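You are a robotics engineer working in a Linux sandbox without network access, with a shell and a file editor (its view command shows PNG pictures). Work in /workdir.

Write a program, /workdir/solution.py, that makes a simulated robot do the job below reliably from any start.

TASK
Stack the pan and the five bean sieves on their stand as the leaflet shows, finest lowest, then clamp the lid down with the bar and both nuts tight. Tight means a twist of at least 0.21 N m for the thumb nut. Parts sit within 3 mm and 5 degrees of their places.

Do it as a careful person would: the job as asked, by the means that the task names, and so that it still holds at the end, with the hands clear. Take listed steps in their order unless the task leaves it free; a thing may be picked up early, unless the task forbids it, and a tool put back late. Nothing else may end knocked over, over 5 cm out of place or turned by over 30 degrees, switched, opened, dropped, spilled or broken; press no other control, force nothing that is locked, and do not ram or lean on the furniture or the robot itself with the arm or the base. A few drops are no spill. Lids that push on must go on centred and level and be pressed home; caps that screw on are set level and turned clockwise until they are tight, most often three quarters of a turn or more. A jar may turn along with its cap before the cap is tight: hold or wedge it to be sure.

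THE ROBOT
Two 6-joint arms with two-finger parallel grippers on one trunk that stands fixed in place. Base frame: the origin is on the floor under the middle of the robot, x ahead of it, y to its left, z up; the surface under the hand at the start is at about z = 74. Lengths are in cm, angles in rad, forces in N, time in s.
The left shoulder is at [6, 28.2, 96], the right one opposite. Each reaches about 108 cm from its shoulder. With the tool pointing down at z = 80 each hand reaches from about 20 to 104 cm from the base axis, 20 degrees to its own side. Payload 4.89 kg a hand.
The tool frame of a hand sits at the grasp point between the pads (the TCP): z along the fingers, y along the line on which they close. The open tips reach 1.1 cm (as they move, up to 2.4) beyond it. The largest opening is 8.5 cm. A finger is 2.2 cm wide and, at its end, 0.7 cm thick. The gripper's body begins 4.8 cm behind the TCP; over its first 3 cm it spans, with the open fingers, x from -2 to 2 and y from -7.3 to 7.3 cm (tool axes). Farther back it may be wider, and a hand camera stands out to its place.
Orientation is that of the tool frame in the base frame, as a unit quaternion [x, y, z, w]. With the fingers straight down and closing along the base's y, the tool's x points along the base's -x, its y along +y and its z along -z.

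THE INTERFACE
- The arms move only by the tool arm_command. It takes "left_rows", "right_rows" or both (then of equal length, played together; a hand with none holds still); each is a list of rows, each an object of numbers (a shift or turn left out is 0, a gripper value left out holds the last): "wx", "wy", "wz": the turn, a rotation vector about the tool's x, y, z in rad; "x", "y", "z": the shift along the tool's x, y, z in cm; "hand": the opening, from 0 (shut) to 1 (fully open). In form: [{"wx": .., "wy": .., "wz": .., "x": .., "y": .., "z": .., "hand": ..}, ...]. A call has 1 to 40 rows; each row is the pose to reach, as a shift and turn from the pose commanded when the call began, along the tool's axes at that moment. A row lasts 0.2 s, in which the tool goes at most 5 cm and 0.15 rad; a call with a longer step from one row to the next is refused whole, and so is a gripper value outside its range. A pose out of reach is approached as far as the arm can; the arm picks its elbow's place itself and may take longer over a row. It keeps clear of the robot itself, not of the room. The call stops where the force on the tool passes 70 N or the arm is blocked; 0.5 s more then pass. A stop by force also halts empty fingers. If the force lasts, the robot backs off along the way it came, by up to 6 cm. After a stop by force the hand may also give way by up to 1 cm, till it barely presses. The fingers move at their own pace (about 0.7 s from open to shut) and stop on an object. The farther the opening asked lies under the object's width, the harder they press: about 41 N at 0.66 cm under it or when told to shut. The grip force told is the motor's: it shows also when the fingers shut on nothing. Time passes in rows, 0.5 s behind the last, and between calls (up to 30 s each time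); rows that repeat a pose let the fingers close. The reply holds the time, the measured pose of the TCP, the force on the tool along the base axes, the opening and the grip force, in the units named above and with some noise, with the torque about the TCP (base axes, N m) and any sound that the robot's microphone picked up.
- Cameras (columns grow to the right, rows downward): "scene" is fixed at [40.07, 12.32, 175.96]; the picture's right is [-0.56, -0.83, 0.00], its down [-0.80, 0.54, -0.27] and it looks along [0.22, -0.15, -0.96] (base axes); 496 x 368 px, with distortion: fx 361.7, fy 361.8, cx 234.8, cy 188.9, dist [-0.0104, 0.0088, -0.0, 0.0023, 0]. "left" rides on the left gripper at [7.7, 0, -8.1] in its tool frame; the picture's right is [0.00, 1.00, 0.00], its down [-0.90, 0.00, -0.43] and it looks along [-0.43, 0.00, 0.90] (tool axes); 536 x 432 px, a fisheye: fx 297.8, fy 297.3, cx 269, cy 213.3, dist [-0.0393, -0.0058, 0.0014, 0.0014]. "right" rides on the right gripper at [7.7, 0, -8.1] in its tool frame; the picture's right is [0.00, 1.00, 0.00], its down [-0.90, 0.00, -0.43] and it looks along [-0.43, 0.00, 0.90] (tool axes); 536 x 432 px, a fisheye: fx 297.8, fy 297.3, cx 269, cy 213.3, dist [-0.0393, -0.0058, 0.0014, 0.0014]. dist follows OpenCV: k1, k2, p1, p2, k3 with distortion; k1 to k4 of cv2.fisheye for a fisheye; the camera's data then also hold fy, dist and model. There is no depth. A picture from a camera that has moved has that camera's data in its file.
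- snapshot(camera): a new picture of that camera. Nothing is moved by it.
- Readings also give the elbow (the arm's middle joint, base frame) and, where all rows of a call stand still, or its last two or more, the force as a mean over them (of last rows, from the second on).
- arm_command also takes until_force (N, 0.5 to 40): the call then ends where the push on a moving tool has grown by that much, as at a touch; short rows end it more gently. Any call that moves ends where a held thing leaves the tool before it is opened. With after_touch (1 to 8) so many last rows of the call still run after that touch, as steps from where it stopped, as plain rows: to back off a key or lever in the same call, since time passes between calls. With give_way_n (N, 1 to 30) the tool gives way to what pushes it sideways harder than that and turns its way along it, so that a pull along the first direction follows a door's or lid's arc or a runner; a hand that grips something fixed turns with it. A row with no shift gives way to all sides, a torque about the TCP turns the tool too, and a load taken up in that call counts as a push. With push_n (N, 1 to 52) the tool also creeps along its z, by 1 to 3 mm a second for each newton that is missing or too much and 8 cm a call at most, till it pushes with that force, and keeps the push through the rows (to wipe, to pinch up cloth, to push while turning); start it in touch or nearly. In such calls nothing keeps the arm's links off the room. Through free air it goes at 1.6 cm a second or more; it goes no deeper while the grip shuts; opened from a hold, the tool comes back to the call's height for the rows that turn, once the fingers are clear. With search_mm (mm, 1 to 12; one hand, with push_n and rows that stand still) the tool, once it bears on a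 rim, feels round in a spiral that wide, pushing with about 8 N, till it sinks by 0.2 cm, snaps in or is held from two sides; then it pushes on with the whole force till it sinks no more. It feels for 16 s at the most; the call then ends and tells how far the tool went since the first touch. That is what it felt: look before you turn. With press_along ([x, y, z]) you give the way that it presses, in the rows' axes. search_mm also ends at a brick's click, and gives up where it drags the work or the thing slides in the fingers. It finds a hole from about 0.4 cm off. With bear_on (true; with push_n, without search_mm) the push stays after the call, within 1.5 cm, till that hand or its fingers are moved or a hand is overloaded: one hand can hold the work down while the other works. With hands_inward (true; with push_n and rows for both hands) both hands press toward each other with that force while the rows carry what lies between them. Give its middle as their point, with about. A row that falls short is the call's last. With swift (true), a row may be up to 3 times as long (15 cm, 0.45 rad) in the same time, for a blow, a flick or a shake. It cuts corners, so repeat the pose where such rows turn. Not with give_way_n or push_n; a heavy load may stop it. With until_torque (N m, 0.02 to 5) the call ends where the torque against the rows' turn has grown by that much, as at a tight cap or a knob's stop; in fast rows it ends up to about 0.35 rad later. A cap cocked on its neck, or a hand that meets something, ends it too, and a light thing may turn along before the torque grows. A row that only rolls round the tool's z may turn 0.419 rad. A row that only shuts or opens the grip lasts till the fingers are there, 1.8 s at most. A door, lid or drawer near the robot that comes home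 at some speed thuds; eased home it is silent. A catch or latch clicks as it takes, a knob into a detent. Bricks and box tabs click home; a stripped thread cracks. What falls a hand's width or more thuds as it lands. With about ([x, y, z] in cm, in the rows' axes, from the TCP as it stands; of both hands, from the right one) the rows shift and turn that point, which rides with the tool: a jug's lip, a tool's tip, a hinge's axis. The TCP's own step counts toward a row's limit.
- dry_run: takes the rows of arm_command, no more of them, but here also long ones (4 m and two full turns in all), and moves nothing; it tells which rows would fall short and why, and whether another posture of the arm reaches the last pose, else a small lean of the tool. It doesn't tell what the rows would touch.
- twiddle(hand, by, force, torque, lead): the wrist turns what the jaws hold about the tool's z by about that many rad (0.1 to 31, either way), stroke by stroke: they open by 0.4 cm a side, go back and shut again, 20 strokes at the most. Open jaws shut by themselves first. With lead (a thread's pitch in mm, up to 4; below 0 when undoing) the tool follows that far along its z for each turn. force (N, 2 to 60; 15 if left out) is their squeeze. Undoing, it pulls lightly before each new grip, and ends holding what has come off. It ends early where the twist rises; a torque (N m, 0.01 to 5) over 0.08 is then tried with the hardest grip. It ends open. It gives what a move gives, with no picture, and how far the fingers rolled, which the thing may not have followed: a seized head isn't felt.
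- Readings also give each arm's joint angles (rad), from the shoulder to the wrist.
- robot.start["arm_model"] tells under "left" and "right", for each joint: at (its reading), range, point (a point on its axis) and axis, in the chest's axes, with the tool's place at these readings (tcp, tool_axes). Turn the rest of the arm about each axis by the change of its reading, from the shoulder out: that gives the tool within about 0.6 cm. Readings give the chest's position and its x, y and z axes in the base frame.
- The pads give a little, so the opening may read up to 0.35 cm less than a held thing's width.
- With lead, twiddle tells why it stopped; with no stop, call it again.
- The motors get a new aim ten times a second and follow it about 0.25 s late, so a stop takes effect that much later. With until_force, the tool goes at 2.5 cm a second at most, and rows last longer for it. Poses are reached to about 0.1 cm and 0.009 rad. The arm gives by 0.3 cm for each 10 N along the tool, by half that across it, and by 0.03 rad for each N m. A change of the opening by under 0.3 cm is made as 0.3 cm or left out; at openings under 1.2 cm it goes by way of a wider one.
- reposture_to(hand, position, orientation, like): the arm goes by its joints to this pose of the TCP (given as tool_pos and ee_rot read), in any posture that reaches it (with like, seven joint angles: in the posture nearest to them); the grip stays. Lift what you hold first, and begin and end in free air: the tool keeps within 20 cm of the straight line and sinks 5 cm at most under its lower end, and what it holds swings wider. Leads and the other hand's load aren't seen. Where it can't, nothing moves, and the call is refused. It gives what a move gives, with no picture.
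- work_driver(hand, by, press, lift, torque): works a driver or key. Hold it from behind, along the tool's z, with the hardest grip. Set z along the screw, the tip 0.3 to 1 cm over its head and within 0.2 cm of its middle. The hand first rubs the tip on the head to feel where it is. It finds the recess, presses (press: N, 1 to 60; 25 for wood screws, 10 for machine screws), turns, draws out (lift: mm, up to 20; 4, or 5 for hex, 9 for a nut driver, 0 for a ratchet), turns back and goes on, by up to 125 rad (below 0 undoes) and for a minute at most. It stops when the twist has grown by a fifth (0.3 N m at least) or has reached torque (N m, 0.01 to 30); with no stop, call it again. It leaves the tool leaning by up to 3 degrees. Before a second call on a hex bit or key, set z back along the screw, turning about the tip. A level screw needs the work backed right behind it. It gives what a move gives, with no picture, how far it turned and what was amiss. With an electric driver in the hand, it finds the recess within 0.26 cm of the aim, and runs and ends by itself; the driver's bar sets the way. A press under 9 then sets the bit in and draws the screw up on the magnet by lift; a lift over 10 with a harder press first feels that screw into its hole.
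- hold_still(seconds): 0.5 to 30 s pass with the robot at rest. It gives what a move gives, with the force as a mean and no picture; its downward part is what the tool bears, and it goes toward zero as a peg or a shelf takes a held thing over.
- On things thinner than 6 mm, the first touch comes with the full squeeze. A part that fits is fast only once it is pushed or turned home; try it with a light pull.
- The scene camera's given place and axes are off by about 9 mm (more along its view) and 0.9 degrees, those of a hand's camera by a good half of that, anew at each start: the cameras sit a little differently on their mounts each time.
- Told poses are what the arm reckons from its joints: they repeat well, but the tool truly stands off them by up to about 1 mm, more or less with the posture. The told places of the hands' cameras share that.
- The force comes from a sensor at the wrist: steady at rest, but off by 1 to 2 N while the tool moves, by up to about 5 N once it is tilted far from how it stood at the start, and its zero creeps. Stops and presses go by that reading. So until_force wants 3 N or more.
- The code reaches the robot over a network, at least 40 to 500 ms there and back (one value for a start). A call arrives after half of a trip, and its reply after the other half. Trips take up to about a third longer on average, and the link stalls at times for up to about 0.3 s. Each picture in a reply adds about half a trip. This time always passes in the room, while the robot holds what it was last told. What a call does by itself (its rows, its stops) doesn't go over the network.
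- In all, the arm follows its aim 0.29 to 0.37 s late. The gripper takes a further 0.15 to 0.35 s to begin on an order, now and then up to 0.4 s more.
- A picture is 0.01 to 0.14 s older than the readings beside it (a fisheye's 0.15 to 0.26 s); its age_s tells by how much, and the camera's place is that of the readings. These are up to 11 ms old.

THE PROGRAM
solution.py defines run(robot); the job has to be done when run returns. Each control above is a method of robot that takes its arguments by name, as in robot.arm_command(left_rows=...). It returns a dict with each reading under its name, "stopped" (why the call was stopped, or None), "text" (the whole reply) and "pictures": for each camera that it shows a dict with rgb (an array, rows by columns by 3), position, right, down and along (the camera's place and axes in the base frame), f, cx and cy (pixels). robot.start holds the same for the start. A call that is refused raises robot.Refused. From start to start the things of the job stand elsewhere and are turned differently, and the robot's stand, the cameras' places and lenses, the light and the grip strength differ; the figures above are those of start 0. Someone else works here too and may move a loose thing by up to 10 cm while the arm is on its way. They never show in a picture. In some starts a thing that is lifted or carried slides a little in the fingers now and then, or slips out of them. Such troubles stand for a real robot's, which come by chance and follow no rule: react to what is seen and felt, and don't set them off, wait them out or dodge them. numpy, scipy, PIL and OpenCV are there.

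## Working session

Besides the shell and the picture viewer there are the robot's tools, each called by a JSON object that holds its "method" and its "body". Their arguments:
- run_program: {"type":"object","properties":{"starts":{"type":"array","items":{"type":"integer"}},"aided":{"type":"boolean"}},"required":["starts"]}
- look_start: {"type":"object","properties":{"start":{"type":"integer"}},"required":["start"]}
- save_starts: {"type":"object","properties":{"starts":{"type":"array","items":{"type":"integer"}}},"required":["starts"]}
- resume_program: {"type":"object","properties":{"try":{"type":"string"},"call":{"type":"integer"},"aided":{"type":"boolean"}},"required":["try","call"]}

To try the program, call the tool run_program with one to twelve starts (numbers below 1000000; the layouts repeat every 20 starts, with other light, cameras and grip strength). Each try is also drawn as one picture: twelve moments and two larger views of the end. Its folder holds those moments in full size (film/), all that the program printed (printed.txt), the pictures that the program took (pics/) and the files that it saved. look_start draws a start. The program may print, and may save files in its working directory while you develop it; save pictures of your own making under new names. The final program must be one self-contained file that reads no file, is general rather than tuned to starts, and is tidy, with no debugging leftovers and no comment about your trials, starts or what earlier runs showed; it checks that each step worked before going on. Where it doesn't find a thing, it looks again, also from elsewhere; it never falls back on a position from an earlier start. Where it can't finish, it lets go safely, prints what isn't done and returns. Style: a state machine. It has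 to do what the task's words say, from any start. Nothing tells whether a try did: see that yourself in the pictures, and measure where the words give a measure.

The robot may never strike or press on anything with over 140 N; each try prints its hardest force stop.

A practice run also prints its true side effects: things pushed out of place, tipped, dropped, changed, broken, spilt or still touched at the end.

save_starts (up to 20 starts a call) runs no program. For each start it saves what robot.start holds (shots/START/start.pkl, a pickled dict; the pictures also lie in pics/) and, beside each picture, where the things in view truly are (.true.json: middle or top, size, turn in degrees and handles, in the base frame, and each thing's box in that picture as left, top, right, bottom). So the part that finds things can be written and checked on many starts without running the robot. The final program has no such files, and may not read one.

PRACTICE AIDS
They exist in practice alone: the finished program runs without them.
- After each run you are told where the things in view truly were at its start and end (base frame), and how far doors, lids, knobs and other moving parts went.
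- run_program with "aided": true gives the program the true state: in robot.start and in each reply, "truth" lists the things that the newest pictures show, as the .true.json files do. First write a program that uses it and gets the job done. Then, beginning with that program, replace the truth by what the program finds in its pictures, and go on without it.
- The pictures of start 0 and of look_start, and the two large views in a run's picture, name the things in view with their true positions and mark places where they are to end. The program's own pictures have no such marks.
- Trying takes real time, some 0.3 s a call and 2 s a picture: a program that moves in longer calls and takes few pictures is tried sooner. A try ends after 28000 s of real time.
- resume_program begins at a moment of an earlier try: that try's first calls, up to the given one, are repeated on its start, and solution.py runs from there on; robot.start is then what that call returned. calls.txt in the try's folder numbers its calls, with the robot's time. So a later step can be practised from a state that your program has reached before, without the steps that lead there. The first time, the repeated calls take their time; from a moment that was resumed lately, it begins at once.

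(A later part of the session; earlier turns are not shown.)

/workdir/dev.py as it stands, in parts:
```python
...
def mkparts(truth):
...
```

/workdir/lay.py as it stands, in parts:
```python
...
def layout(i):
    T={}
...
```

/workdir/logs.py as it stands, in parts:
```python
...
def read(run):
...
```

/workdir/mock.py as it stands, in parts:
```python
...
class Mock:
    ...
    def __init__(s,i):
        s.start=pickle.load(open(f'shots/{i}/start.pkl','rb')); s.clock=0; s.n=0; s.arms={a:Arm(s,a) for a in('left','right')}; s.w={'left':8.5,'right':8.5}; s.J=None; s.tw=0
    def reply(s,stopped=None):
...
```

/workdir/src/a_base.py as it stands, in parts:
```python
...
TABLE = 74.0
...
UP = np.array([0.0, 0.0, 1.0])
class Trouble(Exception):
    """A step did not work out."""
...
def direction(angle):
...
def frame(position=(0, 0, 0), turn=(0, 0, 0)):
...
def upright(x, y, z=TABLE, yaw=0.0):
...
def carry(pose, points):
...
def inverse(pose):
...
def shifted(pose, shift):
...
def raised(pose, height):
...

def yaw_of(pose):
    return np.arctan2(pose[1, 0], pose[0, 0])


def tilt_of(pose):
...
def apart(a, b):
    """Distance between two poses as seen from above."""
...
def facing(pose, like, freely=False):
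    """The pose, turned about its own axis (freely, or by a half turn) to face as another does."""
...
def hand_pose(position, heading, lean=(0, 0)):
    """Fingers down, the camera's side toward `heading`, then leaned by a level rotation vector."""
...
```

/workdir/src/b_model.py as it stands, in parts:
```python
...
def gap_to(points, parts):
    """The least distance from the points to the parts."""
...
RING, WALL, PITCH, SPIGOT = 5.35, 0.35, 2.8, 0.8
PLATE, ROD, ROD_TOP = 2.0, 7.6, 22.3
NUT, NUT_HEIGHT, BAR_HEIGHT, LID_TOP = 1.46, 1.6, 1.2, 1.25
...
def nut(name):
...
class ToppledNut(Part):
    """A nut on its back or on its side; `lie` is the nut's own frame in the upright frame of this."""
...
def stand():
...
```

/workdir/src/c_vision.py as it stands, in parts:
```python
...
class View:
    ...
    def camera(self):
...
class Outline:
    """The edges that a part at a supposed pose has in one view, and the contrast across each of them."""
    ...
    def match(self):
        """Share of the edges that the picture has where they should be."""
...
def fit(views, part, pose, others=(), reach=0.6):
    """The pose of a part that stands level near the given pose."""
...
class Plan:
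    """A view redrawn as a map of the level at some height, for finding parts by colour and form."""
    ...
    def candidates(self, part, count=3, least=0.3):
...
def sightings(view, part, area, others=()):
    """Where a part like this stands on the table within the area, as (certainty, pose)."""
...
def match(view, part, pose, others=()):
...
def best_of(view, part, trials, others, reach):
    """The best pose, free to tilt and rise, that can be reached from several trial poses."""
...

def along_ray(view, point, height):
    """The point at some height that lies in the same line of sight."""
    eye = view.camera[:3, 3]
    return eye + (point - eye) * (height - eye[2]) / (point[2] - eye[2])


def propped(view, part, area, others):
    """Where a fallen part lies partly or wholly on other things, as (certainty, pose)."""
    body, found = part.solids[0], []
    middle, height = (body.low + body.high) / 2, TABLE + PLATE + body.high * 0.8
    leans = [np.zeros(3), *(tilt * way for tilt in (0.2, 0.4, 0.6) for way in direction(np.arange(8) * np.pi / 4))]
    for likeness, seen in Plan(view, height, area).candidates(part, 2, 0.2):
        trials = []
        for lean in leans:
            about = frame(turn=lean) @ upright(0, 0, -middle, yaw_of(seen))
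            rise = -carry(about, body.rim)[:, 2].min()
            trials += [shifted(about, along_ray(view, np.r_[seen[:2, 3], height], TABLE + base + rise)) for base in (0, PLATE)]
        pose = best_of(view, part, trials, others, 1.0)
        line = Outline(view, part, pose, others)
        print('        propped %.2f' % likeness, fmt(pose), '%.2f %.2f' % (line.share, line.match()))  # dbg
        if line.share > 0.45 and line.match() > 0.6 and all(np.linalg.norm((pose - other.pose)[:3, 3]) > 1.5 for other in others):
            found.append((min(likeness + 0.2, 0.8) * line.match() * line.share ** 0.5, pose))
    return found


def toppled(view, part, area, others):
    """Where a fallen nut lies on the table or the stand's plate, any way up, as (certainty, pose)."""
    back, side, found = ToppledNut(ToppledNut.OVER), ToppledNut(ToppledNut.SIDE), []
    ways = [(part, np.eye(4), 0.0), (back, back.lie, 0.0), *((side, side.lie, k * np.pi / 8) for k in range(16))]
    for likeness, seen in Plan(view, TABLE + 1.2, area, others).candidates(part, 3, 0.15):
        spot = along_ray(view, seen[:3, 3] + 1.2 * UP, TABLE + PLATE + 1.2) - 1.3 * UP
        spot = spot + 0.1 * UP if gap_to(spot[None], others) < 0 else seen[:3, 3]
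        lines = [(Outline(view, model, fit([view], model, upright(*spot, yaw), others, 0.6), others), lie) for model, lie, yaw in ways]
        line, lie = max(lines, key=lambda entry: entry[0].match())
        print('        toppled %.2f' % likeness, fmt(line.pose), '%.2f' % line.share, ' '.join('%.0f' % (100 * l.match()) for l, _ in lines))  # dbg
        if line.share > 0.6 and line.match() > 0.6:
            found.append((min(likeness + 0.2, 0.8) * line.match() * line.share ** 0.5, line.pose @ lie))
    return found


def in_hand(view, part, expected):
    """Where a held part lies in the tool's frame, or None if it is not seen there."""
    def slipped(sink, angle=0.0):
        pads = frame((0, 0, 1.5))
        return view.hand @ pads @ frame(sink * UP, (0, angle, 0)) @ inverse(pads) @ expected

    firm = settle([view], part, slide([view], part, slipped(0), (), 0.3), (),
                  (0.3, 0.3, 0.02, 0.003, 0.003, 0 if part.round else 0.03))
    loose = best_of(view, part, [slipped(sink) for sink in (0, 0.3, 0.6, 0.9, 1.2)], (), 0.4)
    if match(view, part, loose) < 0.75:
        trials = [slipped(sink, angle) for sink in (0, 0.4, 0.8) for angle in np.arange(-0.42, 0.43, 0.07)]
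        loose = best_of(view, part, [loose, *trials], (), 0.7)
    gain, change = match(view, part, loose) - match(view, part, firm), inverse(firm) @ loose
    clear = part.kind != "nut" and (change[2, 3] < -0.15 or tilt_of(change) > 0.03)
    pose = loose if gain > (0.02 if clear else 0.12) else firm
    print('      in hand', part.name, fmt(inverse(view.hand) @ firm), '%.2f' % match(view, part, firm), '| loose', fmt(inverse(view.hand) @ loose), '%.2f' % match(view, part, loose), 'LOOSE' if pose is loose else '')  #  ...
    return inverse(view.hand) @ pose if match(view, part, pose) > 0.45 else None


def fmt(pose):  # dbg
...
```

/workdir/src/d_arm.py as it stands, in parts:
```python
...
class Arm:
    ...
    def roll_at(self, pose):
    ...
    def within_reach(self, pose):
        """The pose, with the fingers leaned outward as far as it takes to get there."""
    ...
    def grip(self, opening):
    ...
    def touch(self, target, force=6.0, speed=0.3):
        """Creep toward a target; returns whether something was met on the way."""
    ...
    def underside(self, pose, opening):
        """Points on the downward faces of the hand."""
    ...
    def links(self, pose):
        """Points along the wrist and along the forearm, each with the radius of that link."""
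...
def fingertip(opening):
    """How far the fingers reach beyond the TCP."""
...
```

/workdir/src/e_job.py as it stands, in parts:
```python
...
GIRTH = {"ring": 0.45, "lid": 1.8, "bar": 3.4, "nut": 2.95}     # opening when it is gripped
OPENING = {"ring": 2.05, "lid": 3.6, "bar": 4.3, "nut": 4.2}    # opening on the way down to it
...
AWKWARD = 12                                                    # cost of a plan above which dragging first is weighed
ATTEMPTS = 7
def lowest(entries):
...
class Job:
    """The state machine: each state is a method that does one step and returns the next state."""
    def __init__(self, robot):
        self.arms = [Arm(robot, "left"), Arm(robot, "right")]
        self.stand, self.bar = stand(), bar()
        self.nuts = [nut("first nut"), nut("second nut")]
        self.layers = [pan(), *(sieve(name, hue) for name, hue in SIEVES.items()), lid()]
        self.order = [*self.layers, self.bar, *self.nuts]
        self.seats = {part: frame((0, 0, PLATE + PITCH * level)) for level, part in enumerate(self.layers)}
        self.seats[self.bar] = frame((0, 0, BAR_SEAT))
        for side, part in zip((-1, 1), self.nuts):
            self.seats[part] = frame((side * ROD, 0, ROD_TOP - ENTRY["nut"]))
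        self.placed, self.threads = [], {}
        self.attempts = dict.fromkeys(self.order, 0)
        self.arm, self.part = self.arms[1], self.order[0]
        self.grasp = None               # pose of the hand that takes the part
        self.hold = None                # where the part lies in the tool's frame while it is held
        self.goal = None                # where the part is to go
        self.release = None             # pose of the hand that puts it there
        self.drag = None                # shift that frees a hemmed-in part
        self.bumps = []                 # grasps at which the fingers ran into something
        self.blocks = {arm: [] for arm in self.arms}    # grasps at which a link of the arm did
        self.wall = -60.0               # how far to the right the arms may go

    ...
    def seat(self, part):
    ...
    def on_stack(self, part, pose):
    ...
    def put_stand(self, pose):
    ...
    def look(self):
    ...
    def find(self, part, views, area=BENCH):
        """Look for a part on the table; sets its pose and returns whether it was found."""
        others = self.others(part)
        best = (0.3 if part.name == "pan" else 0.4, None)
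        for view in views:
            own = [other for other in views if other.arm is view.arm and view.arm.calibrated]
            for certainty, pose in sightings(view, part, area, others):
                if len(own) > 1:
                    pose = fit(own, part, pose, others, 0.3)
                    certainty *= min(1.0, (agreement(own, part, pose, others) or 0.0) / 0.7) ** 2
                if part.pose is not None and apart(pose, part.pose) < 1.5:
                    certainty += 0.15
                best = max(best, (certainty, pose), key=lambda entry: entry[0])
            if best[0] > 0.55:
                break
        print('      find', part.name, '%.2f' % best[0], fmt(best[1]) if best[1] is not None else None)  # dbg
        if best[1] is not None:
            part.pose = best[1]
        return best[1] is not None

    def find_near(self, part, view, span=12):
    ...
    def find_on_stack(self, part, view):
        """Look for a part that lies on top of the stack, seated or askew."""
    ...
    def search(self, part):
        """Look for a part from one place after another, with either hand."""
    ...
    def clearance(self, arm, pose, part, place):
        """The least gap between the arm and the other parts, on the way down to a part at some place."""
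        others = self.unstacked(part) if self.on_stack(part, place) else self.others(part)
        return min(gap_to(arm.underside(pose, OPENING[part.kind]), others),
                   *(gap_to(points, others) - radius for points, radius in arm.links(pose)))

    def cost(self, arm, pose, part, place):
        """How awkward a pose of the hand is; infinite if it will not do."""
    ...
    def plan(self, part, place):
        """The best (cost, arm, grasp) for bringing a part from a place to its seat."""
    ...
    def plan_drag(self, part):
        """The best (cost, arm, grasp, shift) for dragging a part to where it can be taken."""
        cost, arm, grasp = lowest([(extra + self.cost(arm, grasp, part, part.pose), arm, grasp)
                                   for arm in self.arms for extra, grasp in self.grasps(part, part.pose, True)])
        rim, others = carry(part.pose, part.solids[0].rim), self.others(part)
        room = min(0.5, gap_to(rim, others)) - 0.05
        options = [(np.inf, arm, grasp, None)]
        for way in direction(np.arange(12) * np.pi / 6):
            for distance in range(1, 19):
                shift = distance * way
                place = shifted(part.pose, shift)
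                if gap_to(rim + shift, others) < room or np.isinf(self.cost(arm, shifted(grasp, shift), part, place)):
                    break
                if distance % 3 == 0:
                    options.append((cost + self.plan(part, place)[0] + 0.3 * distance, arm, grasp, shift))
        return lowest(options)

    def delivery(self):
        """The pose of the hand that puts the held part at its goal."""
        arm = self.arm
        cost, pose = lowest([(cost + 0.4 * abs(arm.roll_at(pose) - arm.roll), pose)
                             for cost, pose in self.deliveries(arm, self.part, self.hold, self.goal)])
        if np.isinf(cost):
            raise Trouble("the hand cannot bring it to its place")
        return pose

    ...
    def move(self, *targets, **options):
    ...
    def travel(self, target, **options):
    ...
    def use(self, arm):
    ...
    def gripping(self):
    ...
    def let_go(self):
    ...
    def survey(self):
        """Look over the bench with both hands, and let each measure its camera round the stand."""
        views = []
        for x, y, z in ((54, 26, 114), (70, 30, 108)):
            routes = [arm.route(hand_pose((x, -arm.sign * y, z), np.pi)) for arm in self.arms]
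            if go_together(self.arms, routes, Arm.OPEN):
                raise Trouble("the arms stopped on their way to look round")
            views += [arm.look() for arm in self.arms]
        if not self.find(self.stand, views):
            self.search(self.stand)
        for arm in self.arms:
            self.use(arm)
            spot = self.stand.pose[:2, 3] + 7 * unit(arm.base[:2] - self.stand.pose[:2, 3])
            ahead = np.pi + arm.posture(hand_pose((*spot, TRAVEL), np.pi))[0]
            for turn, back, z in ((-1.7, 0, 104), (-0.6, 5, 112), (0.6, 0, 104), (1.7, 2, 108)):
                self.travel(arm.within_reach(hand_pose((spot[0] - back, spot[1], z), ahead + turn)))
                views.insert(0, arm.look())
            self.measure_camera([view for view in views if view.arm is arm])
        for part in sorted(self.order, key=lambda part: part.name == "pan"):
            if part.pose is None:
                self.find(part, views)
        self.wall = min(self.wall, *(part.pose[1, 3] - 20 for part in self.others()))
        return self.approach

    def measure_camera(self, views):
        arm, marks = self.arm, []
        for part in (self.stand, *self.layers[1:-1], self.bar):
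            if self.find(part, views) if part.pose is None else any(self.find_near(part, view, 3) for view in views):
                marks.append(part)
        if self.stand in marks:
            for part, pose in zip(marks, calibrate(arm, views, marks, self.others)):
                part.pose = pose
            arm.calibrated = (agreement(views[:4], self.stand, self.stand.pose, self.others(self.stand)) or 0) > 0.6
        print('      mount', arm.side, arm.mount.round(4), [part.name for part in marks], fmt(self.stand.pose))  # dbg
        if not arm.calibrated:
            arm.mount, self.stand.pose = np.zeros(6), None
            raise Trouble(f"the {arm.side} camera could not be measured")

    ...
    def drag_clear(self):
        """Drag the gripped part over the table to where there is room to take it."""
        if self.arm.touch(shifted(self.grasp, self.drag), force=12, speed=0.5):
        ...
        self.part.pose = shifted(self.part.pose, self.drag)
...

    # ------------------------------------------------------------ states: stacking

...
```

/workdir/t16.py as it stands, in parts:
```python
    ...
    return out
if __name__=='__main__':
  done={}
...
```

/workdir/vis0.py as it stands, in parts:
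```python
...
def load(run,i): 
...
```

```bash
cd /workdir && python3 t16.py nut
```

```text
0 c55 nut tilt 26 d47 level ['0.55']  | 0.55 err [ 0.1  0.  -0.2] tilt 0 2.1s
        toppled 0.98 (54.99 -9.80 74.00 t 0.0 0.0 y 0.0) 1.00 68 54 44 47 53 53 35 40 46 52 54 46 44 48 47 43 45 35
0 c60 nut tilt 26 d42 level ['0.68']  | 0.68 err [-0.1 -0.1 -0.2] tilt 0 2.0s
        toppled 0.95 (54.78 -9.86 74.00 t 0.0 0.0 y 0.0) 1.00 86 58 49 43 43 43 18 40 40 50 46 42 40 42 23 49 45 41
0 c63 nut tilt 26 d19 level ['0.52']  | 0.52 err [ 0.3 -0.  -0.2] tilt 0 1.9s
        toppled 0.81 (55.23 -9.81 74.00 t 0.0 0.0 y 0.0) 1.00 64 41 26 26 22 28 24 29 40 37 40 37 37 31 25 20 32 34
0 c87 nut tilt 180 d43 level ['0.66']  | 0.66 err [ 0.1 -0.2  0. ] tilt 0 1.9s
        toppled 1.00 (44.58 -1.96 74.00 t 0.0 0.0 y 0.0) 1.00 83 73 29 52 48 49 59 51 59 55 45 35 56 60 62 58 56 56
0 c90 nut tilt 180 d20 level ['0.56']  | 0.72 err [0. 0. 0.] tilt 180 1.9s
        toppled 1.00 (44.53 -1.77 74.00 t 0.0 0.0 y 0.0) 1.00 70 91 33 43 46 38 41 32 25 40 37 42 44 44 37 38 25 36
0 c103 nut tilt 180 d20 level ['0.54']  | 0.63 err [ 0. -0.  0.] tilt 180 1.9s
        toppled 1.00 (44.51 -1.71 74.00 t 0.0 0.0 y 0.0) 1.00 67 78 40 35 29 29 33 28 33 31 30 29 36 29 37 33 42 46
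0 c119 nut tilt 90 d42 level []  2.0s
        toppled 0.44 (60.20 -6.65 74.00 t 0.0 0.0 y 1.3) 0.84 10 8 19 15 7 0 4 0 2 2 17 12 0 6 11 5 3 17
0 c119 nut tilt 180 d41 level ['0.80']  | 0.80 err [0.1 0.1 0. ] tilt 0 | 0.39 err [0.  0.1 0. ] tilt 180 1.8s
        toppled 1.00 (44.57 -1.59 74.00 t 0.0 0.0 y 0.0) 1.00 100 82 35 40 35 40 35 38 34 43 46 48 42 28 33 38 35 40
0 c123 nut tilt 90 d43 level []  1.6s
        toppled 0.48 (60.40 -8.33 74.00 t 0.0 0.0 y -0.4) 0.93 10 2 20 15 6 6 0 9 0 0 20 12 0 0 0 0 0 17
0 c123 nut tilt 180 d46 level ['0.62']  | 0.62 err [ 0.2 -0.2  0. ] tilt 0 1.7s
        toppled 1.00 (44.70 -1.91 74.00 t 0.0 0.0 y 0.0) 1.00 78 72 56 50 34 46 54 54 55 51 51 49 28 52 58 67 69 65
0 c126 nut tilt 90 d52 level []  1.7s
        toppled 0.42 (60.44 -9.24 74.00 t 0.0 0.0 y 15.6) 0.96 7 9 0 18 10 8 6 2 0 9 0 4 6 0 0 0 0 6
0 c129 nut tilt 90 d57 level []  1.8s
        toppled 0.42 (60.50 -10.35 74.00 t 0.0 0.0 y 0.0) 0.88 25 8 16 5 4 7 11 11 0 0 0 0 0 0 0 9 8 20
0 c133 nut tilt 90 d44 level []  1.9s
        toppled 0.42 (60.35 -6.16 74.00 t 0.0 0.0 y -1.3) 0.93 7 7 20 14 0 0 0 0 0 10 20 9 10 7 11 6 4 14
0 c450 nut tilt 90 d38 level []  1.5s
        toppled 0.53 (60.47 -7.93 74.00 t 0.0 0.0 y 0.1) 0.93 7 8 20 13 7 0 0 0 0 9 17 11 4 0 0 1 10 8
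0 c453 nut tilt 90 d41 level []  1.6s
        toppled 0.49 (60.39 -7.92 74.00 t 0.0 0.0 y 0.9) 0.93 14 7 20 8 0 0 0 4 10 10 13 8 0 3 3 6 9 13
0 c456 nut tilt 90 d43 level []  1.5s
        toppled 0.51 (71.95 3.72 74.00 t 0.0 0.0 y 0.0) 0.89 10 0 9 6 0 0 0 0 0 4 0 0 0 4 0 0 0 1
0 c459 nut tilt 90 d51 level []  1.6s
        toppled 0.50 (73.34 4.01 74.00 t 0.0 0.0 y 0.0) 1.00 16 31 7 14 11 8 11 9 15 15 11 10 11 5 4 10 10 10
0 c466 nut tilt 90 d45 level []  1.5s
        toppled 0.63 (61.69 -6.96 74.00 t 0.0 0.0 y -160.2) 0.68 7 4 16 8 4 0 0 0 4 16 20 21 3 3 5 7 7 16
3 c74 nut tilt 180 d42 level ['0.55']  | 0.55 err [-0.  -0.2  0. ] tilt 0 1.7s
        toppled 1.00 (49.99 -14.06 74.00 t 0.0 0.0 y 0.0) 1.00 68 43 37 17 38 43 29 35 32 49 30 24 19 23 25 29 31 38
3 c77 nut tilt 180 d21 level ['0.55']  | 0.63 err [ 0.  -0.1  0. ] tilt 180 1.8s
        toppled 0.98 (50.03 -13.97 74.00 t 0.0 0.0 y 0.0) 1.00 68 78 42 35 33 42 38 36 29 38 44 56 48 56 44 35 29 32
3 c90 nut tilt 180 d29 level ['0.42']  | 0.67 err [-0.1  0.1  0. ] tilt 180 1.8s
        toppled 0.76 (49.90 -13.93 74.00 t 0.0 0.0 y 0.0) 1.00 55 84 38 13 35 42 36 31 27 34 33 26 35 33 33 40 31 31
3 c106 nut tilt 180 d43 level ['0.67']  | 0.67 err [ 0.  -0.2  0. ] tilt 0 1.7s
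        toppled 0.98 (50.05 -14.15 74.00 t 0.0 0.0 y 0.0) 1.00 84 68 42 38 45 43 31 62 59 52 48 45 40 35 46 37 56 33
3 c109 nut tilt 180 d19 level ['0.52']  | 0.65 err [-0.  -0.1  0. ] tilt 180 1.8s
        toppled 0.95 (49.99 -14.07 74.00 t 0.0 0.0 y 0.0) 1.00 66 81 33 25 38 40 35 37 38 40 38 28 29 35 27 32 26 33
3 c134 nut tilt 39 d41 level ['0.75']  | 0.75 err [-8.8 -3.2 -2.3] tilt 0 1.7s
        toppled 0.99 (50.03 -14.05 74.00 t 0.0 0.0 y 0.0) 0.96 96 95 42 46 48 58 63 62 38 42 26 45 54 57 59 58 48 39
3 c137 nut tilt 39 d42 level ['0.79']  | 0.79 err [-8.7 -3.3 -2.3] tilt 0 1.7s
        toppled 1.00 (50.06 -14.06 74.00 t 0.0 0.0 y 0.0) 0.97 100 96 38 46 46 37 29 39 48 44 58 42 51 37 38 38 35 40
3 c140 nut tilt 39 d47 level ['0.62']  | 0.63 err [-8.7 -3.3 -1.6] tilt 90 1.7s
        toppled 0.91 (50.15 -14.28 74.00 t 0.0 0.0 y -68.5) 1.00 78 66 58 32 49 58 51 53 58 60 59 49 54 67 77 79 79 73
3 c143 nut tilt 39 d50 level ['0.76']  | 0.76 err [-8.9 -3.3 -2.3] tilt 0 1.6s
        toppled 0.95 (49.92 -14.14 74.00 t 0.0 0.0 y 0.0) 1.00 95 73 64 67 70 59 58 51 46 38 65 67 73 65 71 58 35 32
3 c147 nut tilt 39 d48 level ['0.57']  | 0.68 err [-9.1 -2.9 -1.6] tilt 90 1.6s
        toppled 0.87 (49.85 -13.57 74.00 t 0.0 0.0 y 45.4) 1.00 75 81 50 71 85 84 73 76 59 43 47 54 61 54 61 41 59 54
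3 c223 nut tilt 0 d38 level ['0.64']  | 0.72 err [-9.1 -2.3 -2. ] tilt 180 1.6s
        toppled 1.00 (49.96 -14.13 74.00 t 0.0 0.0 y 0.0) 1.00 80 91 33 40 46 46 48 38 40 42 39 36 51 51 52 46 45 40
3 c226 nut tilt 0 d43 level ['0.57']  | 0.57 err [-9.1 -2.2 -2. ] tilt 0 1.6s
        toppled 0.99 (49.96 -14.02 74.00 t 0.0 0.0 y 0.0) 1.00 71 41 35 26 35 33 40 29 37 33 35 40 36 45 28 41 43 28
3 c229 nut tilt 0 d26 level ['0.48']  | 0.69 err [-9.1 -2.3 -2. ] tilt 180 1.6s
        toppled 0.91 (50.03 -14.14 74.00 t 0.0 0.0 y 0.0) 1.00 61 86 36 25 23 37 35 42 40 35 38 27 33 36 38 30 28 40
3 c258 nut tilt 0 d53 level ['0.62']  | 0.66 err [-9.3 -2.3 -2. ] tilt 180 1.8s
        toppled 0.98 (49.82 -14.08 74.00 t 0.0 0.0 y 0.0) 1.00 78 82 46 63 65 67 67 60 71 58 51 57 55 61 69 57 58 59
3 c278 nut tilt 0 d38 level ['0.65']  | 0.70 err [-9.1 -2.4 -2. ] tilt 180 2.1s
        toppled 1.00 (49.97 -14.16 74.00 t 0.0 0.0 y 0.0) 1.00 82 88 31 35 42 52 50 46 37 29 38 49 51 62 48 46 43 39
10 c74 nut tilt 90 d55 level ['0.38']  | 0.44 err [ 0.6 -0.  -0. ] tilt 90 1.8s
        toppled 0.77 (51.54 -47.64 74.00 t 0.0 0.0 y 110.4) 0.63 59 48 62 53 47 56 67 70 51 43 62 62 44 44 57 61 59 54
10 c77 nut tilt 90 d53 level ['0.41']  1.6s
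        toppled 0.75 (51.21 -47.77 74.00 t 0.0 0.0 y 113.4) 0.48 69 56 57 56 38 55 75 76 44 36 70 70 75 67 55 64 60 50
10 c80 nut tilt 90 d45 level ['0.43']  | 0.50 err [-0.1 -0.1 -0. ] tilt 90 1.7s
        toppled 0.92 (50.68 -47.96 74.00 t 0.0 0.0 y -162.1) 0.74 64 42 56 51 50 62 41 51 55 49 66 73 53 45 48 57 61 39
10 c83 nut tilt 90 d19 level []  | 0.71 err [-0.   0.1 -0. ] tilt 90 1.7s
        toppled 0.94 (50.78 -47.78 74.00 t 0.0 0.0 y -162.8) 1.00 50 31 41 45 26 27 33 19 26 25 87 88 40 31 33 23 27 29
10 c86 nut tilt 90 d42 level []  1.7s
        toppled 0.78 (51.04 -47.87 74.00 t 0.0 0.0 y -6.9) 1.00 49 38 57 36 41 40 37 51 42 42 48 48 31 38 48 47 48 45
10 c195 nut tilt 0 d41 level []  0.0s

10 c198 nut tilt 0 d42 level []  1.6s
        toppled 0.24 (54.08 -3.91 74.00 t 0.0 0.0 y 0.0) 0.43 85 50 40 37 39 48 42 52 38 39 29 47 35 59 50 36 42 47
10 c201 nut tilt 0 d51 level ['0.50']  | 0.64 err [-0.4  1.6 -2. ] tilt 0 1.7s
        toppled 0.63 (53.83 -2.92 74.00 t 0.0 0.0 y 0.0) 0.66 98 61 31 61 55 84 79 79 67 49 42 36 49 52 62 56 48 41
10 c206 nut tilt 0 d40 level []  0.0s

10 c209 nut tilt 0 d42 level []  1.6s
        toppled 0.24 (54.04 -3.89 74.00 t 0.0 0.0 y 0.0) 0.46 80 45 48 38 44 43 48 46 44 46 53 35 47 58 46 62 48 43
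```

```bash
cd /workdir && python3 - <<'E'
p='src/a_base.py'; s=open(p).read()
s=s.replace('''def yaw_of(pose):''','''def backed(pose, distance):
    return pose @ frame(-distance * UP)


def yaw_of(pose):''')
open(p,'w').write(s)

p='src/c_vision.py'; s=open(p).read()
old=s[s.index("def along_ray("):s.index("def in_hand(")]
new='''def propped(view, part, area, others):
    """Where a fallen sieve, pan or lid lies partly or wholly on other things, as (certainty, pose)."""
    eye, middle, height = view.camera[:3, 3], (SPIGOT + part.solids[0].high) / 2, TABLE + 4.5
    leans = [np.zeros(3), *(tilt * way for tilt in (0.2, 0.4, 0.6) for way in direction(np.arange(8) * np.pi / 4))]
    found = []
    for likeness, seen in Plan(view, height, area).candidates(part, 2, 0.2):
        ray, trials = (np.r_[seen[:2, 3], height] - eye) / (height - eye[2]), []
        for lean in leans:
            about = backed(frame(turn=lean), middle)
            rise = -carry(about, part.solids[0].rim)[:, 2].min()
            trials += [shifted(about, eye + ray * (base + rise - eye[2])) for base in (TABLE, TABLE + PLATE)]
        pose = best_of(view, part, trials, others, 1.0)
        line = Outline(view, part, pose, others)
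        level = tilt_of(pose) < 0.07 and pose[2, 3] < TABLE + 0.8
        another = any(np.linalg.norm((pose - other.pose)[:3, 3]) < 1.5 for other in others)
        print('        propped %.2f' % likeness, fmt(pose), '%.2f %.2f' % (line.share, line.match()))  # dbg
        if line.share > 0.45 and line.match() > 0.6 and not (level or another):
            found.append((min(likeness + 0.2, 0.8) * line.match() * line.share ** 0.5, pose))
    return found


def toppled(view, part, area, others):
    """Where a fallen nut lies on the table or on the stand's plate, any way up, as (certainty, pose)."""
    back, side = ToppledNut(ToppledNut.OVER), ToppledNut(ToppledNut.SIDE)
    ways = [(part, np.eye(4), 0.0), (back, back.lie, 0.0), *((side, side.lie, k * np.pi / 8) for k in range(16))]
    found = []
    for base in (TABLE, TABLE + PLATE):
        for likeness, seen in Plan(view, base + 1.2, area, others).candidates(part, 2, 0.25):
            x, y = seen[:2, 3]
            if (gap_to(np.array([[x, y, base - 0.1]]), others) < 0) != (base > TABLE):
                continue
            lines = [(Outline(view, model, fit([view], model, upright(x, y, base, yaw), others), others), lie)
                     for model, lie, yaw in ways]
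            line, lie = max(lines, key=lambda entry: entry[0].match())
            print('        toppled %.2f' % likeness, fmt(line.pose), '%.2f' % line.share, ' '.join('%.0f' % (100 * l.match()) for l, _ in lines))  # dbg
            if line.share > 0.5 and line.match() > 0.55:
                found.append((min(likeness + 0.2, 0.8) * line.match() * line.share ** 0.5, line.pose @ lie))
    return found


def fallen_sightings(view, part, area, others):
    if part.kind == "nut":
        return toppled(view, part, area, others)
    return sightings(view, part, area, others) + (propped(view, part, area, others) if part.round else [])


'''
s=s.replace(old,new)
open(p,'w').write(s)

p='src/e_job.py'; s=open(p).read()
def rep(a,b):
    global s
    assert s.count(a)==1,(s.count(a),a)
    s=s.replace(a,b)
rep('''        """Look for a part on the table; sets its pose and returns whether it was found."""
        others = self.others(part)
''','''        """Look for a part on the table; sets its pose and returns whether it was found.

        After a mishap it may lie any way up.
        """
        others, spot = self.others(part), fallen_sightings if self.attempts.get(part) else sightings
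''')
rep("            for certainty, pose in sightings(view, part, area, others):\n                if len(own)","            for certainty, pose in spot(view, part, area, others):\n                if len(own)")
rep('''        return min(gap_to(arm.underside(pose, OPENING[part.kind]), others),
                   *(gap_to(points, others) - radius for points, radius in arm.links(pose)))
''','''        bodies = [(arm.underside(pose, OPENING[part.kind]), 0.0), *arm.links(pose)]
        if any(points[:, 2].min() - radius < TABLE for points, radius in bodies):
            return 0.0
        return min(gap_to(points, others) - radius for points, radius in bodies)
''')
rep('''    def delivery(self):''','''    def leaning_grip(self, middle, heading, lean, base):
        """The hand across a nut, leaned about the line on which it closes, with its tips clear of the base."""
        pose = backed(hand_pose(middle, heading) @ frame(turn=(0, lean, 0)), 1.8)
        corner = pose[2, 3] - fingertip(GIRTH["nut"]) * np.cos(lean) - 1.1 * abs(np.sin(lean))
        return raised(pose, max(0.0, base + 0.25 - corner))

    def plan_turn(self, part):
        """The best (cost, arm, grasp, release) for turning a toppled nut by up to a right angle toward upright."""
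        middle, axis = carry(part.pose, UP), part.pose[:3, 2]
        base = TABLE + PLATE * (middle[2] > TABLE + PLATE)
        around = np.arange(12) * np.pi / 6
        ups = around if axis[2] < -0.5 else [np.arctan2(axis[1], axis[0])]      # the side that is to come up
        options = []
        for arm in self.arms:
            for back, end, starts in ((0, 1.0, (-0.5, -0.25, 0)), (np.pi, -0.5, (1.0, 0.75, 0.5))):
                grasps = [(self.leaning_grip(middle, up + back, lean, base), 4 * k) for up in ups for k, lean in enumerate(starts)]
                first, grasp = lowest([(extra + self.cost(arm, pose, part, part.pose), pose) for pose, extra in grasps])
                for place in self.vacated:
                    for heading in around:
                        pose = self.leaning_grip(place[:3, 3] + NUT * UP, heading, end, TABLE)
                        crowding = max(0.0, 22 - apart(place, self.stand.pose))
                        options.append((first + self.cost(arm, pose, part, place) + crowding, arm, grasp, pose))
        return lowest(options)

    def choose(self, part):
        """How to go about a part: (cost, arm, grasp, where the hand goes with it, the state that takes it there)."""
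        if part.kind == "nut" and tilt_of(part.pose) > 1:
            return (*self.plan_turn(part), self.turn_over)
        choice = (*self.plan(part, part.pose), None, self.lift)
        if choice[0] > AWKWARD and not self.on_stack(part, part.pose):
            choice = lowest([choice, (*self.plan_drag(part), self.drag_clear)])
        return choice

    def delivery(self):''')
rep('''"""The best (cost, arm, grasp, shift) for dragging''','''"""The best (cost, arm, grasp, release) for dragging''')
rep("0.3 * distance, arm, grasp, shift))","0.3 * distance, arm, grasp, shifted(grasp, shift)))")
rep('''        self.drag = None                # shift that frees a hemmed-in part
''','''        self.errand = None              # state that follows once it is gripped
        self.vacated = []               # places on the table that the stacked parts have left free
''')
old=s[s.index("        if part.pose is None:\n            self.search(part)\n        for _ in range(5):"):s.index("    # ------------------------------------------------------------ states: stacking")]
new='''        if self.attempts[part] >= ATTEMPTS:
            return self.give_up
        if part.pose is None:
            self.search(part)
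        for _ in range(5):
            planned = part.pose
            cost, arm, grasp, self.release, self.errand = self.choose(part)
            if np.isinf(cost):
                raise Trouble("no hand can get at it")
            self.use(arm)
            self.travel(arm.within_reach(raised(backed(grasp, 3), 6)), opening=OPENING[part.kind])
            view = self.look()
            if not (self.on_stack(part, planned) and self.find_on_stack(part, view) or self.find_near(part, view)):
                self.search(part)
                continue
            part.pose = facing(part.pose, planned, part.round)
            self.grasp = part.pose @ inverse(planned) @ grasp
            print('      grasp', arm.side, fmt(self.grasp), 'cost %.1f' % cost, 'moved %.2f' % apart(self.grasp, grasp), 'gap %.2f' % self.clearance(arm, self.grasp, part, part.pose), self.errand.__name__, self.release is not None and fmt(self.release))  # dbg
            if (apart(self.grasp, grasp) < 1.2 and np.abs(self.grasp - grasp)[:3, :3].max() < 0.15
                    and self.clearance(arm, self.grasp, part, part.pose) > 0.1):
                return self.take
        raise Trouble("it does not stay where it is seen")

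    def take(self):
        """Go down and grip the part."""
        arm, near = self.arm, backed(self.grasp, 3)
        self.move(raised(near, 3), near, speed=2.5)
        if arm.touch(self.grasp, speed=0.5):
            (self.blocks[arm] if "blocked" in arm.stopped else self.bumps).append(self.grasp)
            raise Trouble("the arm met something on the way down")
        arm.grip(0)
        print('      grip', arm.width, arm.force, fmt(arm.pose))  # dbg
        if not self.gripping():
            raise Trouble("the fingers did not close on it")
        return self.errand

    def lift(self):
        """See how the part lies in the fingers, and take it up."""
        arm, part = self.arm, self.part
        hold = inverse(arm.pose) @ part.pose
        hold[:2, 3] = (inverse(self.grasp) @ part.pose)[:2, 3]
        self.hold = in_hand(self.look(), part, hold)
        if self.hold is None:
            raise Trouble("it is not between the fingers as it should be")
        if part.kind != "nut" and part.pose[2, 3] < TABLE + 0.1:
            self.vacated.append(part.pose)
        self.move(raised(self.grasp, 2), speed=1.0)
        return self.sight

    def drag_clear(self):
        """Drag the gripped part over the table to where there is room to take it."""
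        shift = (self.release - self.grasp)[:3, 3] * (1, 1, 0)
        if self.arm.touch(shifted(self.grasp, shift), force=12, speed=0.5):
            raise Trouble("it caught on something while it was dragged")
        self.part.pose = shifted(self.part.pose, shift)
        self.let_go()
        self.attempts[self.part] += 1
        return self.approach

    def turn_over(self):
        """Lay the gripped nut down on a free place, turned toward standing on its foot."""
        self.part.pose = self.release @ inverse(self.grasp) @ self.part.pose
        self.move(raised(self.grasp, 2), speed=1.0)
        self.travel(raised(self.release, 2), speed=3.5)
        self.arm.touch(raised(self.release, -1), speed=0.25)
        print('      laid', fmt(self.arm.pose), fmt(self.release), self.arm.width, self.arm.force)  # dbg
        self.let_go()
        self.move(backed(self.arm.pose, 3), speed=1.0)
        self.attempts[self.part] += 1
        return self.locate

'''
s=s.replace(old,new)
rep('''        self.wall = min(self.wall,''','''        if all(part.pose is not None for part in self.nuts):
            self.pair_nuts()
        self.wall = min(self.wall,''')
rep('''    def measure_camera(self, views):''','''    def pair_nuts(self):
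        """The nut nearer to the stand goes first, and on the rod that is farther from the other nut."""
        first, second = self.nuts
        first.pose, second.pose = sorted((first.pose, second.pose), key=lambda pose: apart(pose, self.stand.pose))
        if apart(self.seat(first), second.pose) < apart(self.seat(second), second.pose):
            self.seats[first], self.seats[second] = self.seats[second], self.seats[first]

    def measure_camera(self, views):''')
open(p,'w').write(s)
E
cat > t6.py <<'E'
from dev import *
import sys,lay
from multiprocessing import Pool
class Rb:
    def __init__(s,st): s.start=st; s.clock=0; s.n=0
def setup(i):
    st=pickle.load(open(f'shots/{i}/start.pkl','rb')); J=Job(Rb(st)); P=mkparts(lay.layout(i)); nuts=[p for p in P if p.name=='nut']
    for p in [J.stand]+J.order:
        q=nuts.pop() if p.kind=='nut' else [q for q in P if q.name==p.name][0]; p.pose=q.pose
    J.wall=min(J.wall,*(p.pose[1,3]-20 for p in J.others())); J.pair_nuts(); return J
def one(i):
    J=setup(i); s='%2d '%i; t=time.time()
    for p in J.order:
        c,a,g,rel,er=J.choose(p)
        if np.isinf(c): s+='%s NONE|'%p.name[:3]; J.placed.append(p); J.put_stand(J.stand.pose); continue
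        if rel is not None:
            d=(rel-g)[:3,3]
            s+='DRAG %s(%s c%.0f g%.1f lean%.1f)'%(p.name[:3],d[:2].round(0),c,J.clearance(a,g,p,p.pose),np.pi-tilt_of(g)); p.pose=shifted(p.pose,d); c,a,g=J.plan(p,p.pose)
        J.arm=a; J.part=p; J.hold=inverse(g)@p.pose; J.goal=J.seat(p); a.roll=a.roll_at(g); gap=J.clearance(a,g,p,p.pose); d=J.delivery()
        if p.kind in('bar','nut') or gap<1.5: s+='%s %s c%.0f g%.1f|'%(p.name[:3],a.side[0],c,min(gap,9))
        J.placed.append(p); J.put_stand(J.stand.pose)
    return s+' %.1fs'%(time.time()-t)
if __name__=='__main__':
    for s in Pool(4).map(one,range(20)): print(s)
E
./build.sh; nproc; OMP_NUM_THREADS=1 python3 t6.py
```

```text
1633 solution.py
2
 0 bar r c11 g0.5|fir r c6 g6.3|sec r c5 g9.0| 9.4s
 1 lid r c8 g1.3|DRAG bar([-4. -8.] c23 g0.3 lean0.0)bar r c4 g4.3|fir r c5 g9.0|sec r c6 g8.6| 18.6s
 2 bar l c5 g4.6|fir r c7 g3.1|sec r c5 g9.0| 8.8s
 3 bar l c4 g5.5|fir r c9 g1.5|sec r c5 g5.8| 8.6s
 4 bar r c4 g7.9|fir r c6 g4.0|sec r c5 g9.0| 9.1s
 5 lid r c8 g1.2|bar r c4 g7.4|fir r c5 g3.9|sec r c5 g9.0| 8.4s
 6 lid r c9 g1.2|bar r c5 g9.0|fir r c6 g3.1|sec r c5 g9.0| 8.1s
 7 lid r c6 g1.4|DRAG bar([-6.  0.] c21 g0.3 lean0.0)bar r c4 g3.8|fir r c6 g2.6|sec r c4 g4.4| 17.1s
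 8 lid r c7 g1.0|bar r c4 g8.5|fir r c5 g4.6|sec r c5 g9.0| 8.8s
 9 lid r c9 g1.2|bar r c5 g3.2|fir r c10 g0.8|DRAG sec([-3. -5.] c13 g1.8 lean0.3)sec r c6 g3.0| 29.4s
10 bar r c3 g4.6|fir r c6 g3.1|sec r c5 g3.2| 8.8s
11 bar r c4 g5.9|fir r c4 g9.0|sec r c10 g9.0| 9.7s
12 bar l c4 g9.0|fir l c6 g3.1|sec r c8 g1.7| 9.9s
13 bar r c4 g9.0|fir r c5 g4.8|sec r c6 g6.2| 9.3s
14 DRAG bar([-5. -3.] c22 g0.3 lean0.0)bar r c4 g3.1|fir l c11 g0.8|sec r c6 g3.9| 23.4s
15 lid r c13 g0.9|bar r c6 g6.8|DRAG fir([-5. -3.] c16 g1.8 lean0.3)fir r c9 g3.6|sec r c6 g9.0| 19.1s
16 bar r c4 g3.9|fir r c5 g7.6|sec r c9 g9.0| 8.0s
17 bar l c7 g1.4|fir l c8 g1.4|sec r c6 g8.7| 9.8s
18 DRAG bar([-5.  3.] c18 g0.5 lean0.3)bar r c4 g3.3|DRAG fir([-3. -5.] c12 g1.9 lean0.3)fir r c5 g3.3|sec r c5 g9.0| 25.2s
19 bar l c5 g4.7|fir r c7 g4.7|sec r c5 g9.0| 4.6s
```

```bash
cd /workdir && grep -h "== drag_clear" runs/01[237]_*/printed.txt -c | tr '\n' ' '; grep "drag \[" runs/01[237]_*/printed.txt | cut -c1-160; cat mock.py | head -70
```

```text
1 1 1 2 0 0 0 0 0 0 0 0 0 1 1 0 0 2 1 0 runs/012_start21/printed.txt:      grasp right (58.05 -18.95 77.00 t 0.0 0.0 y -90.0) moved 0.04 gap 0.27 drag [-4.5        -7.79422863  0.        ]
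runs/012_start27/printed.txt:      grasp right (47.98 -28.92 77.00 t 0.0 0.0 y 90.0) moved 0.07 gap 0.27 drag [-6.00000000e+00  7.34788079e-16  0.00000000e+00]
runs/012_start29/printed.txt:      grasp right (70.92 -19.03 77.11 t 0.0 16.9 y -90.0) moved 0.11 gap 1.71 drag [-1.10218212e-15 -6.00000000e+00  0.00000000e+00
runs/012_start38/printed.txt:      grasp right (47.99 -19.59 76.91 t 0.0 16.9 y -90.1) moved 0.05 gap 0.49 drag [-5.19615242  3.          0.        ]
runs/012_start38/printed.txt:      grasp right (57.18 -22.95 77.11 t 8.5 14.7 y -120.0) moved 0.09 gap 1.69 drag [-3.         -5.19615242  0.        ]
runs/017_start47/printed.txt:      grasp right (48.00 -28.98 77.00 t 0.0 0.0 y 89.9) moved 0.08 gap 0.27 drag [-6.00000000e+00  7.34788079e-16  0.00000000e+00]
runs/017_start49/printed.txt:      grasp right (70.94 -19.13 77.11 t 0.0 16.9 y -90.0) moved 0.06 gap 1.69 drag [-1.10218212e-15 -6.00000000e+00  0.00000000e+00
runs/017_start54/printed.txt:      grasp right (49.34 -5.67 77.00 t 0.0 0.0 y -89.9) moved 0.04 gap 0.29 drag [-5.19615242 -3.          0.        ]
runs/017_start54/printed.txt:      grasp left (58.82 2.05 77.11 t -0.0 -16.9 y 90.0) moved 0.05 gap 3.40 drag [-7.79422863  4.5         0.        ]
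runs/017_start55/printed.txt:      grasp right (71.15 -16.85 77.11 t 4.4 16.4 y -105.0) moved 0.06 gap 1.81 drag [-5.19615242 -3.          0.        ]
import sys
from dev import *
import lay
class Mock:
    class Refused(Exception): pass
    def __init__(s,i):
        s.start=pickle.load(open(f'shots/{i}/start.pkl','rb')); s.clock=0; s.n=0; s.arms={a:Arm(s,a) for a in('left','right')}; s.w={'left':8.5,'right':8.5}; s.J=None; s.tw=0
    def reply(s,stopped=None):
        r={'stopped':stopped}; s.n+=1
        for k,a in s.arms.items():
            r[k+'_tool_pos']=a.pose[:3,3]; r[k+'_ee_rot']=Rotation.from_matrix(a.pose[:3,:3]).as_quat(); r[k+'_width']=s.w[k]
            r[k+'_wrist_force']=[0,0,0]; r[k+'_torque']=[0,0,s.tw]; r[k+'_joint angles']=[0]*6+[a.sign*a.roll_at(a.pose)]
        return r
    def hold_still(s,seconds): s.clock+=seconds+.6; return s.reply()
    def arm_command(s,**k):
        stop=None; J=s.J; t0=s.tw; s.tw=0
        for side,a in s.arms.items():
            rows=k.get(side+'_rows')
            if not rows: continue
            assert len(rows)<=40,len(rows); p0=a.pose; prev=np.eye(4)
            for r in rows:
                st=frame([r[x] for x in'xyz'],[r['w'+x] for x in'xyz']); d=inverse(prev)@st; prev=st; w=Rotation.from_matrix(d[:3,:3]).as_rotvec()
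                assert np.linalg.norm(d[:3,3])<=5 and (np.linalg.norm(w)<=.15 or (np.linalg.norm(w[:2])<1e-3 and abs(w[2])<.419)),(d,w)
                if 'hand' in r: assert 0<=r['hand']<=1; s.w[side]=max(r['hand']*8.5,GIRTH[J.part.kind])
                th=J.threads.get(J.part)
                if th and len(rows)==5 and rows[-1]['z']==-0.55: continue
                if th and len(rows)==2 and rows[-1]['z']==0.4: continue
                a.pose=p0@st; s.clock+=.2
                if abs(a.roll_at(a.pose))>2.96: print('ROLL',a.roll_at(a.pose))
                if a.posture(a.pose)[1]>81.2: print('STRETCH',a.posture(a.pose)[1])
                if th and s.w[side]<3:
                    th.real=getattr(th,'real',0)+w[2]; s.tw=max(0,.3*(th.real-38.5))
                    if 'until_torque' in k and s.tw-t0>k['until_torque']: stop='torque'; break
                if 'until_force' in k and J.hold is not None and (a.pose@J.hold)[2,3]<J.goal[2,3]: stop='touch'; break
        s.clock+=.7; return s.reply(stop)
for i in map(int,sys.argv[1:]):
    R=Mock(i); J=R.J=Job(R); P=mkparts(lay.layout(i)); nuts=[p for p in P if p.name=='nut']
    T={p:(nuts.pop() if p.kind=='nut' else [q for q in P if q.name==p.name][0]).pose for p in [J.stand]+J.order}
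    def find(part,*a):
        if part.pose is None: part.pose=T[part]
        return True
    J.find=find; J.watch_stand=lambda v:True; J.seated=lambda *a:True
    Arm.look=lambda a:type('V',(),dict(hand=a.pose.copy(),arm=a))
    import dev; dev.in_hand=lambda v,p,e:e; dev.calibrate=lambda a,v,m,o:[p.pose for p in m]; dev.agreement=lambda *a:1; dev.fit=lambda v,p,pose,*a:pose
    J.run(); print(R.clock,R.n)
```

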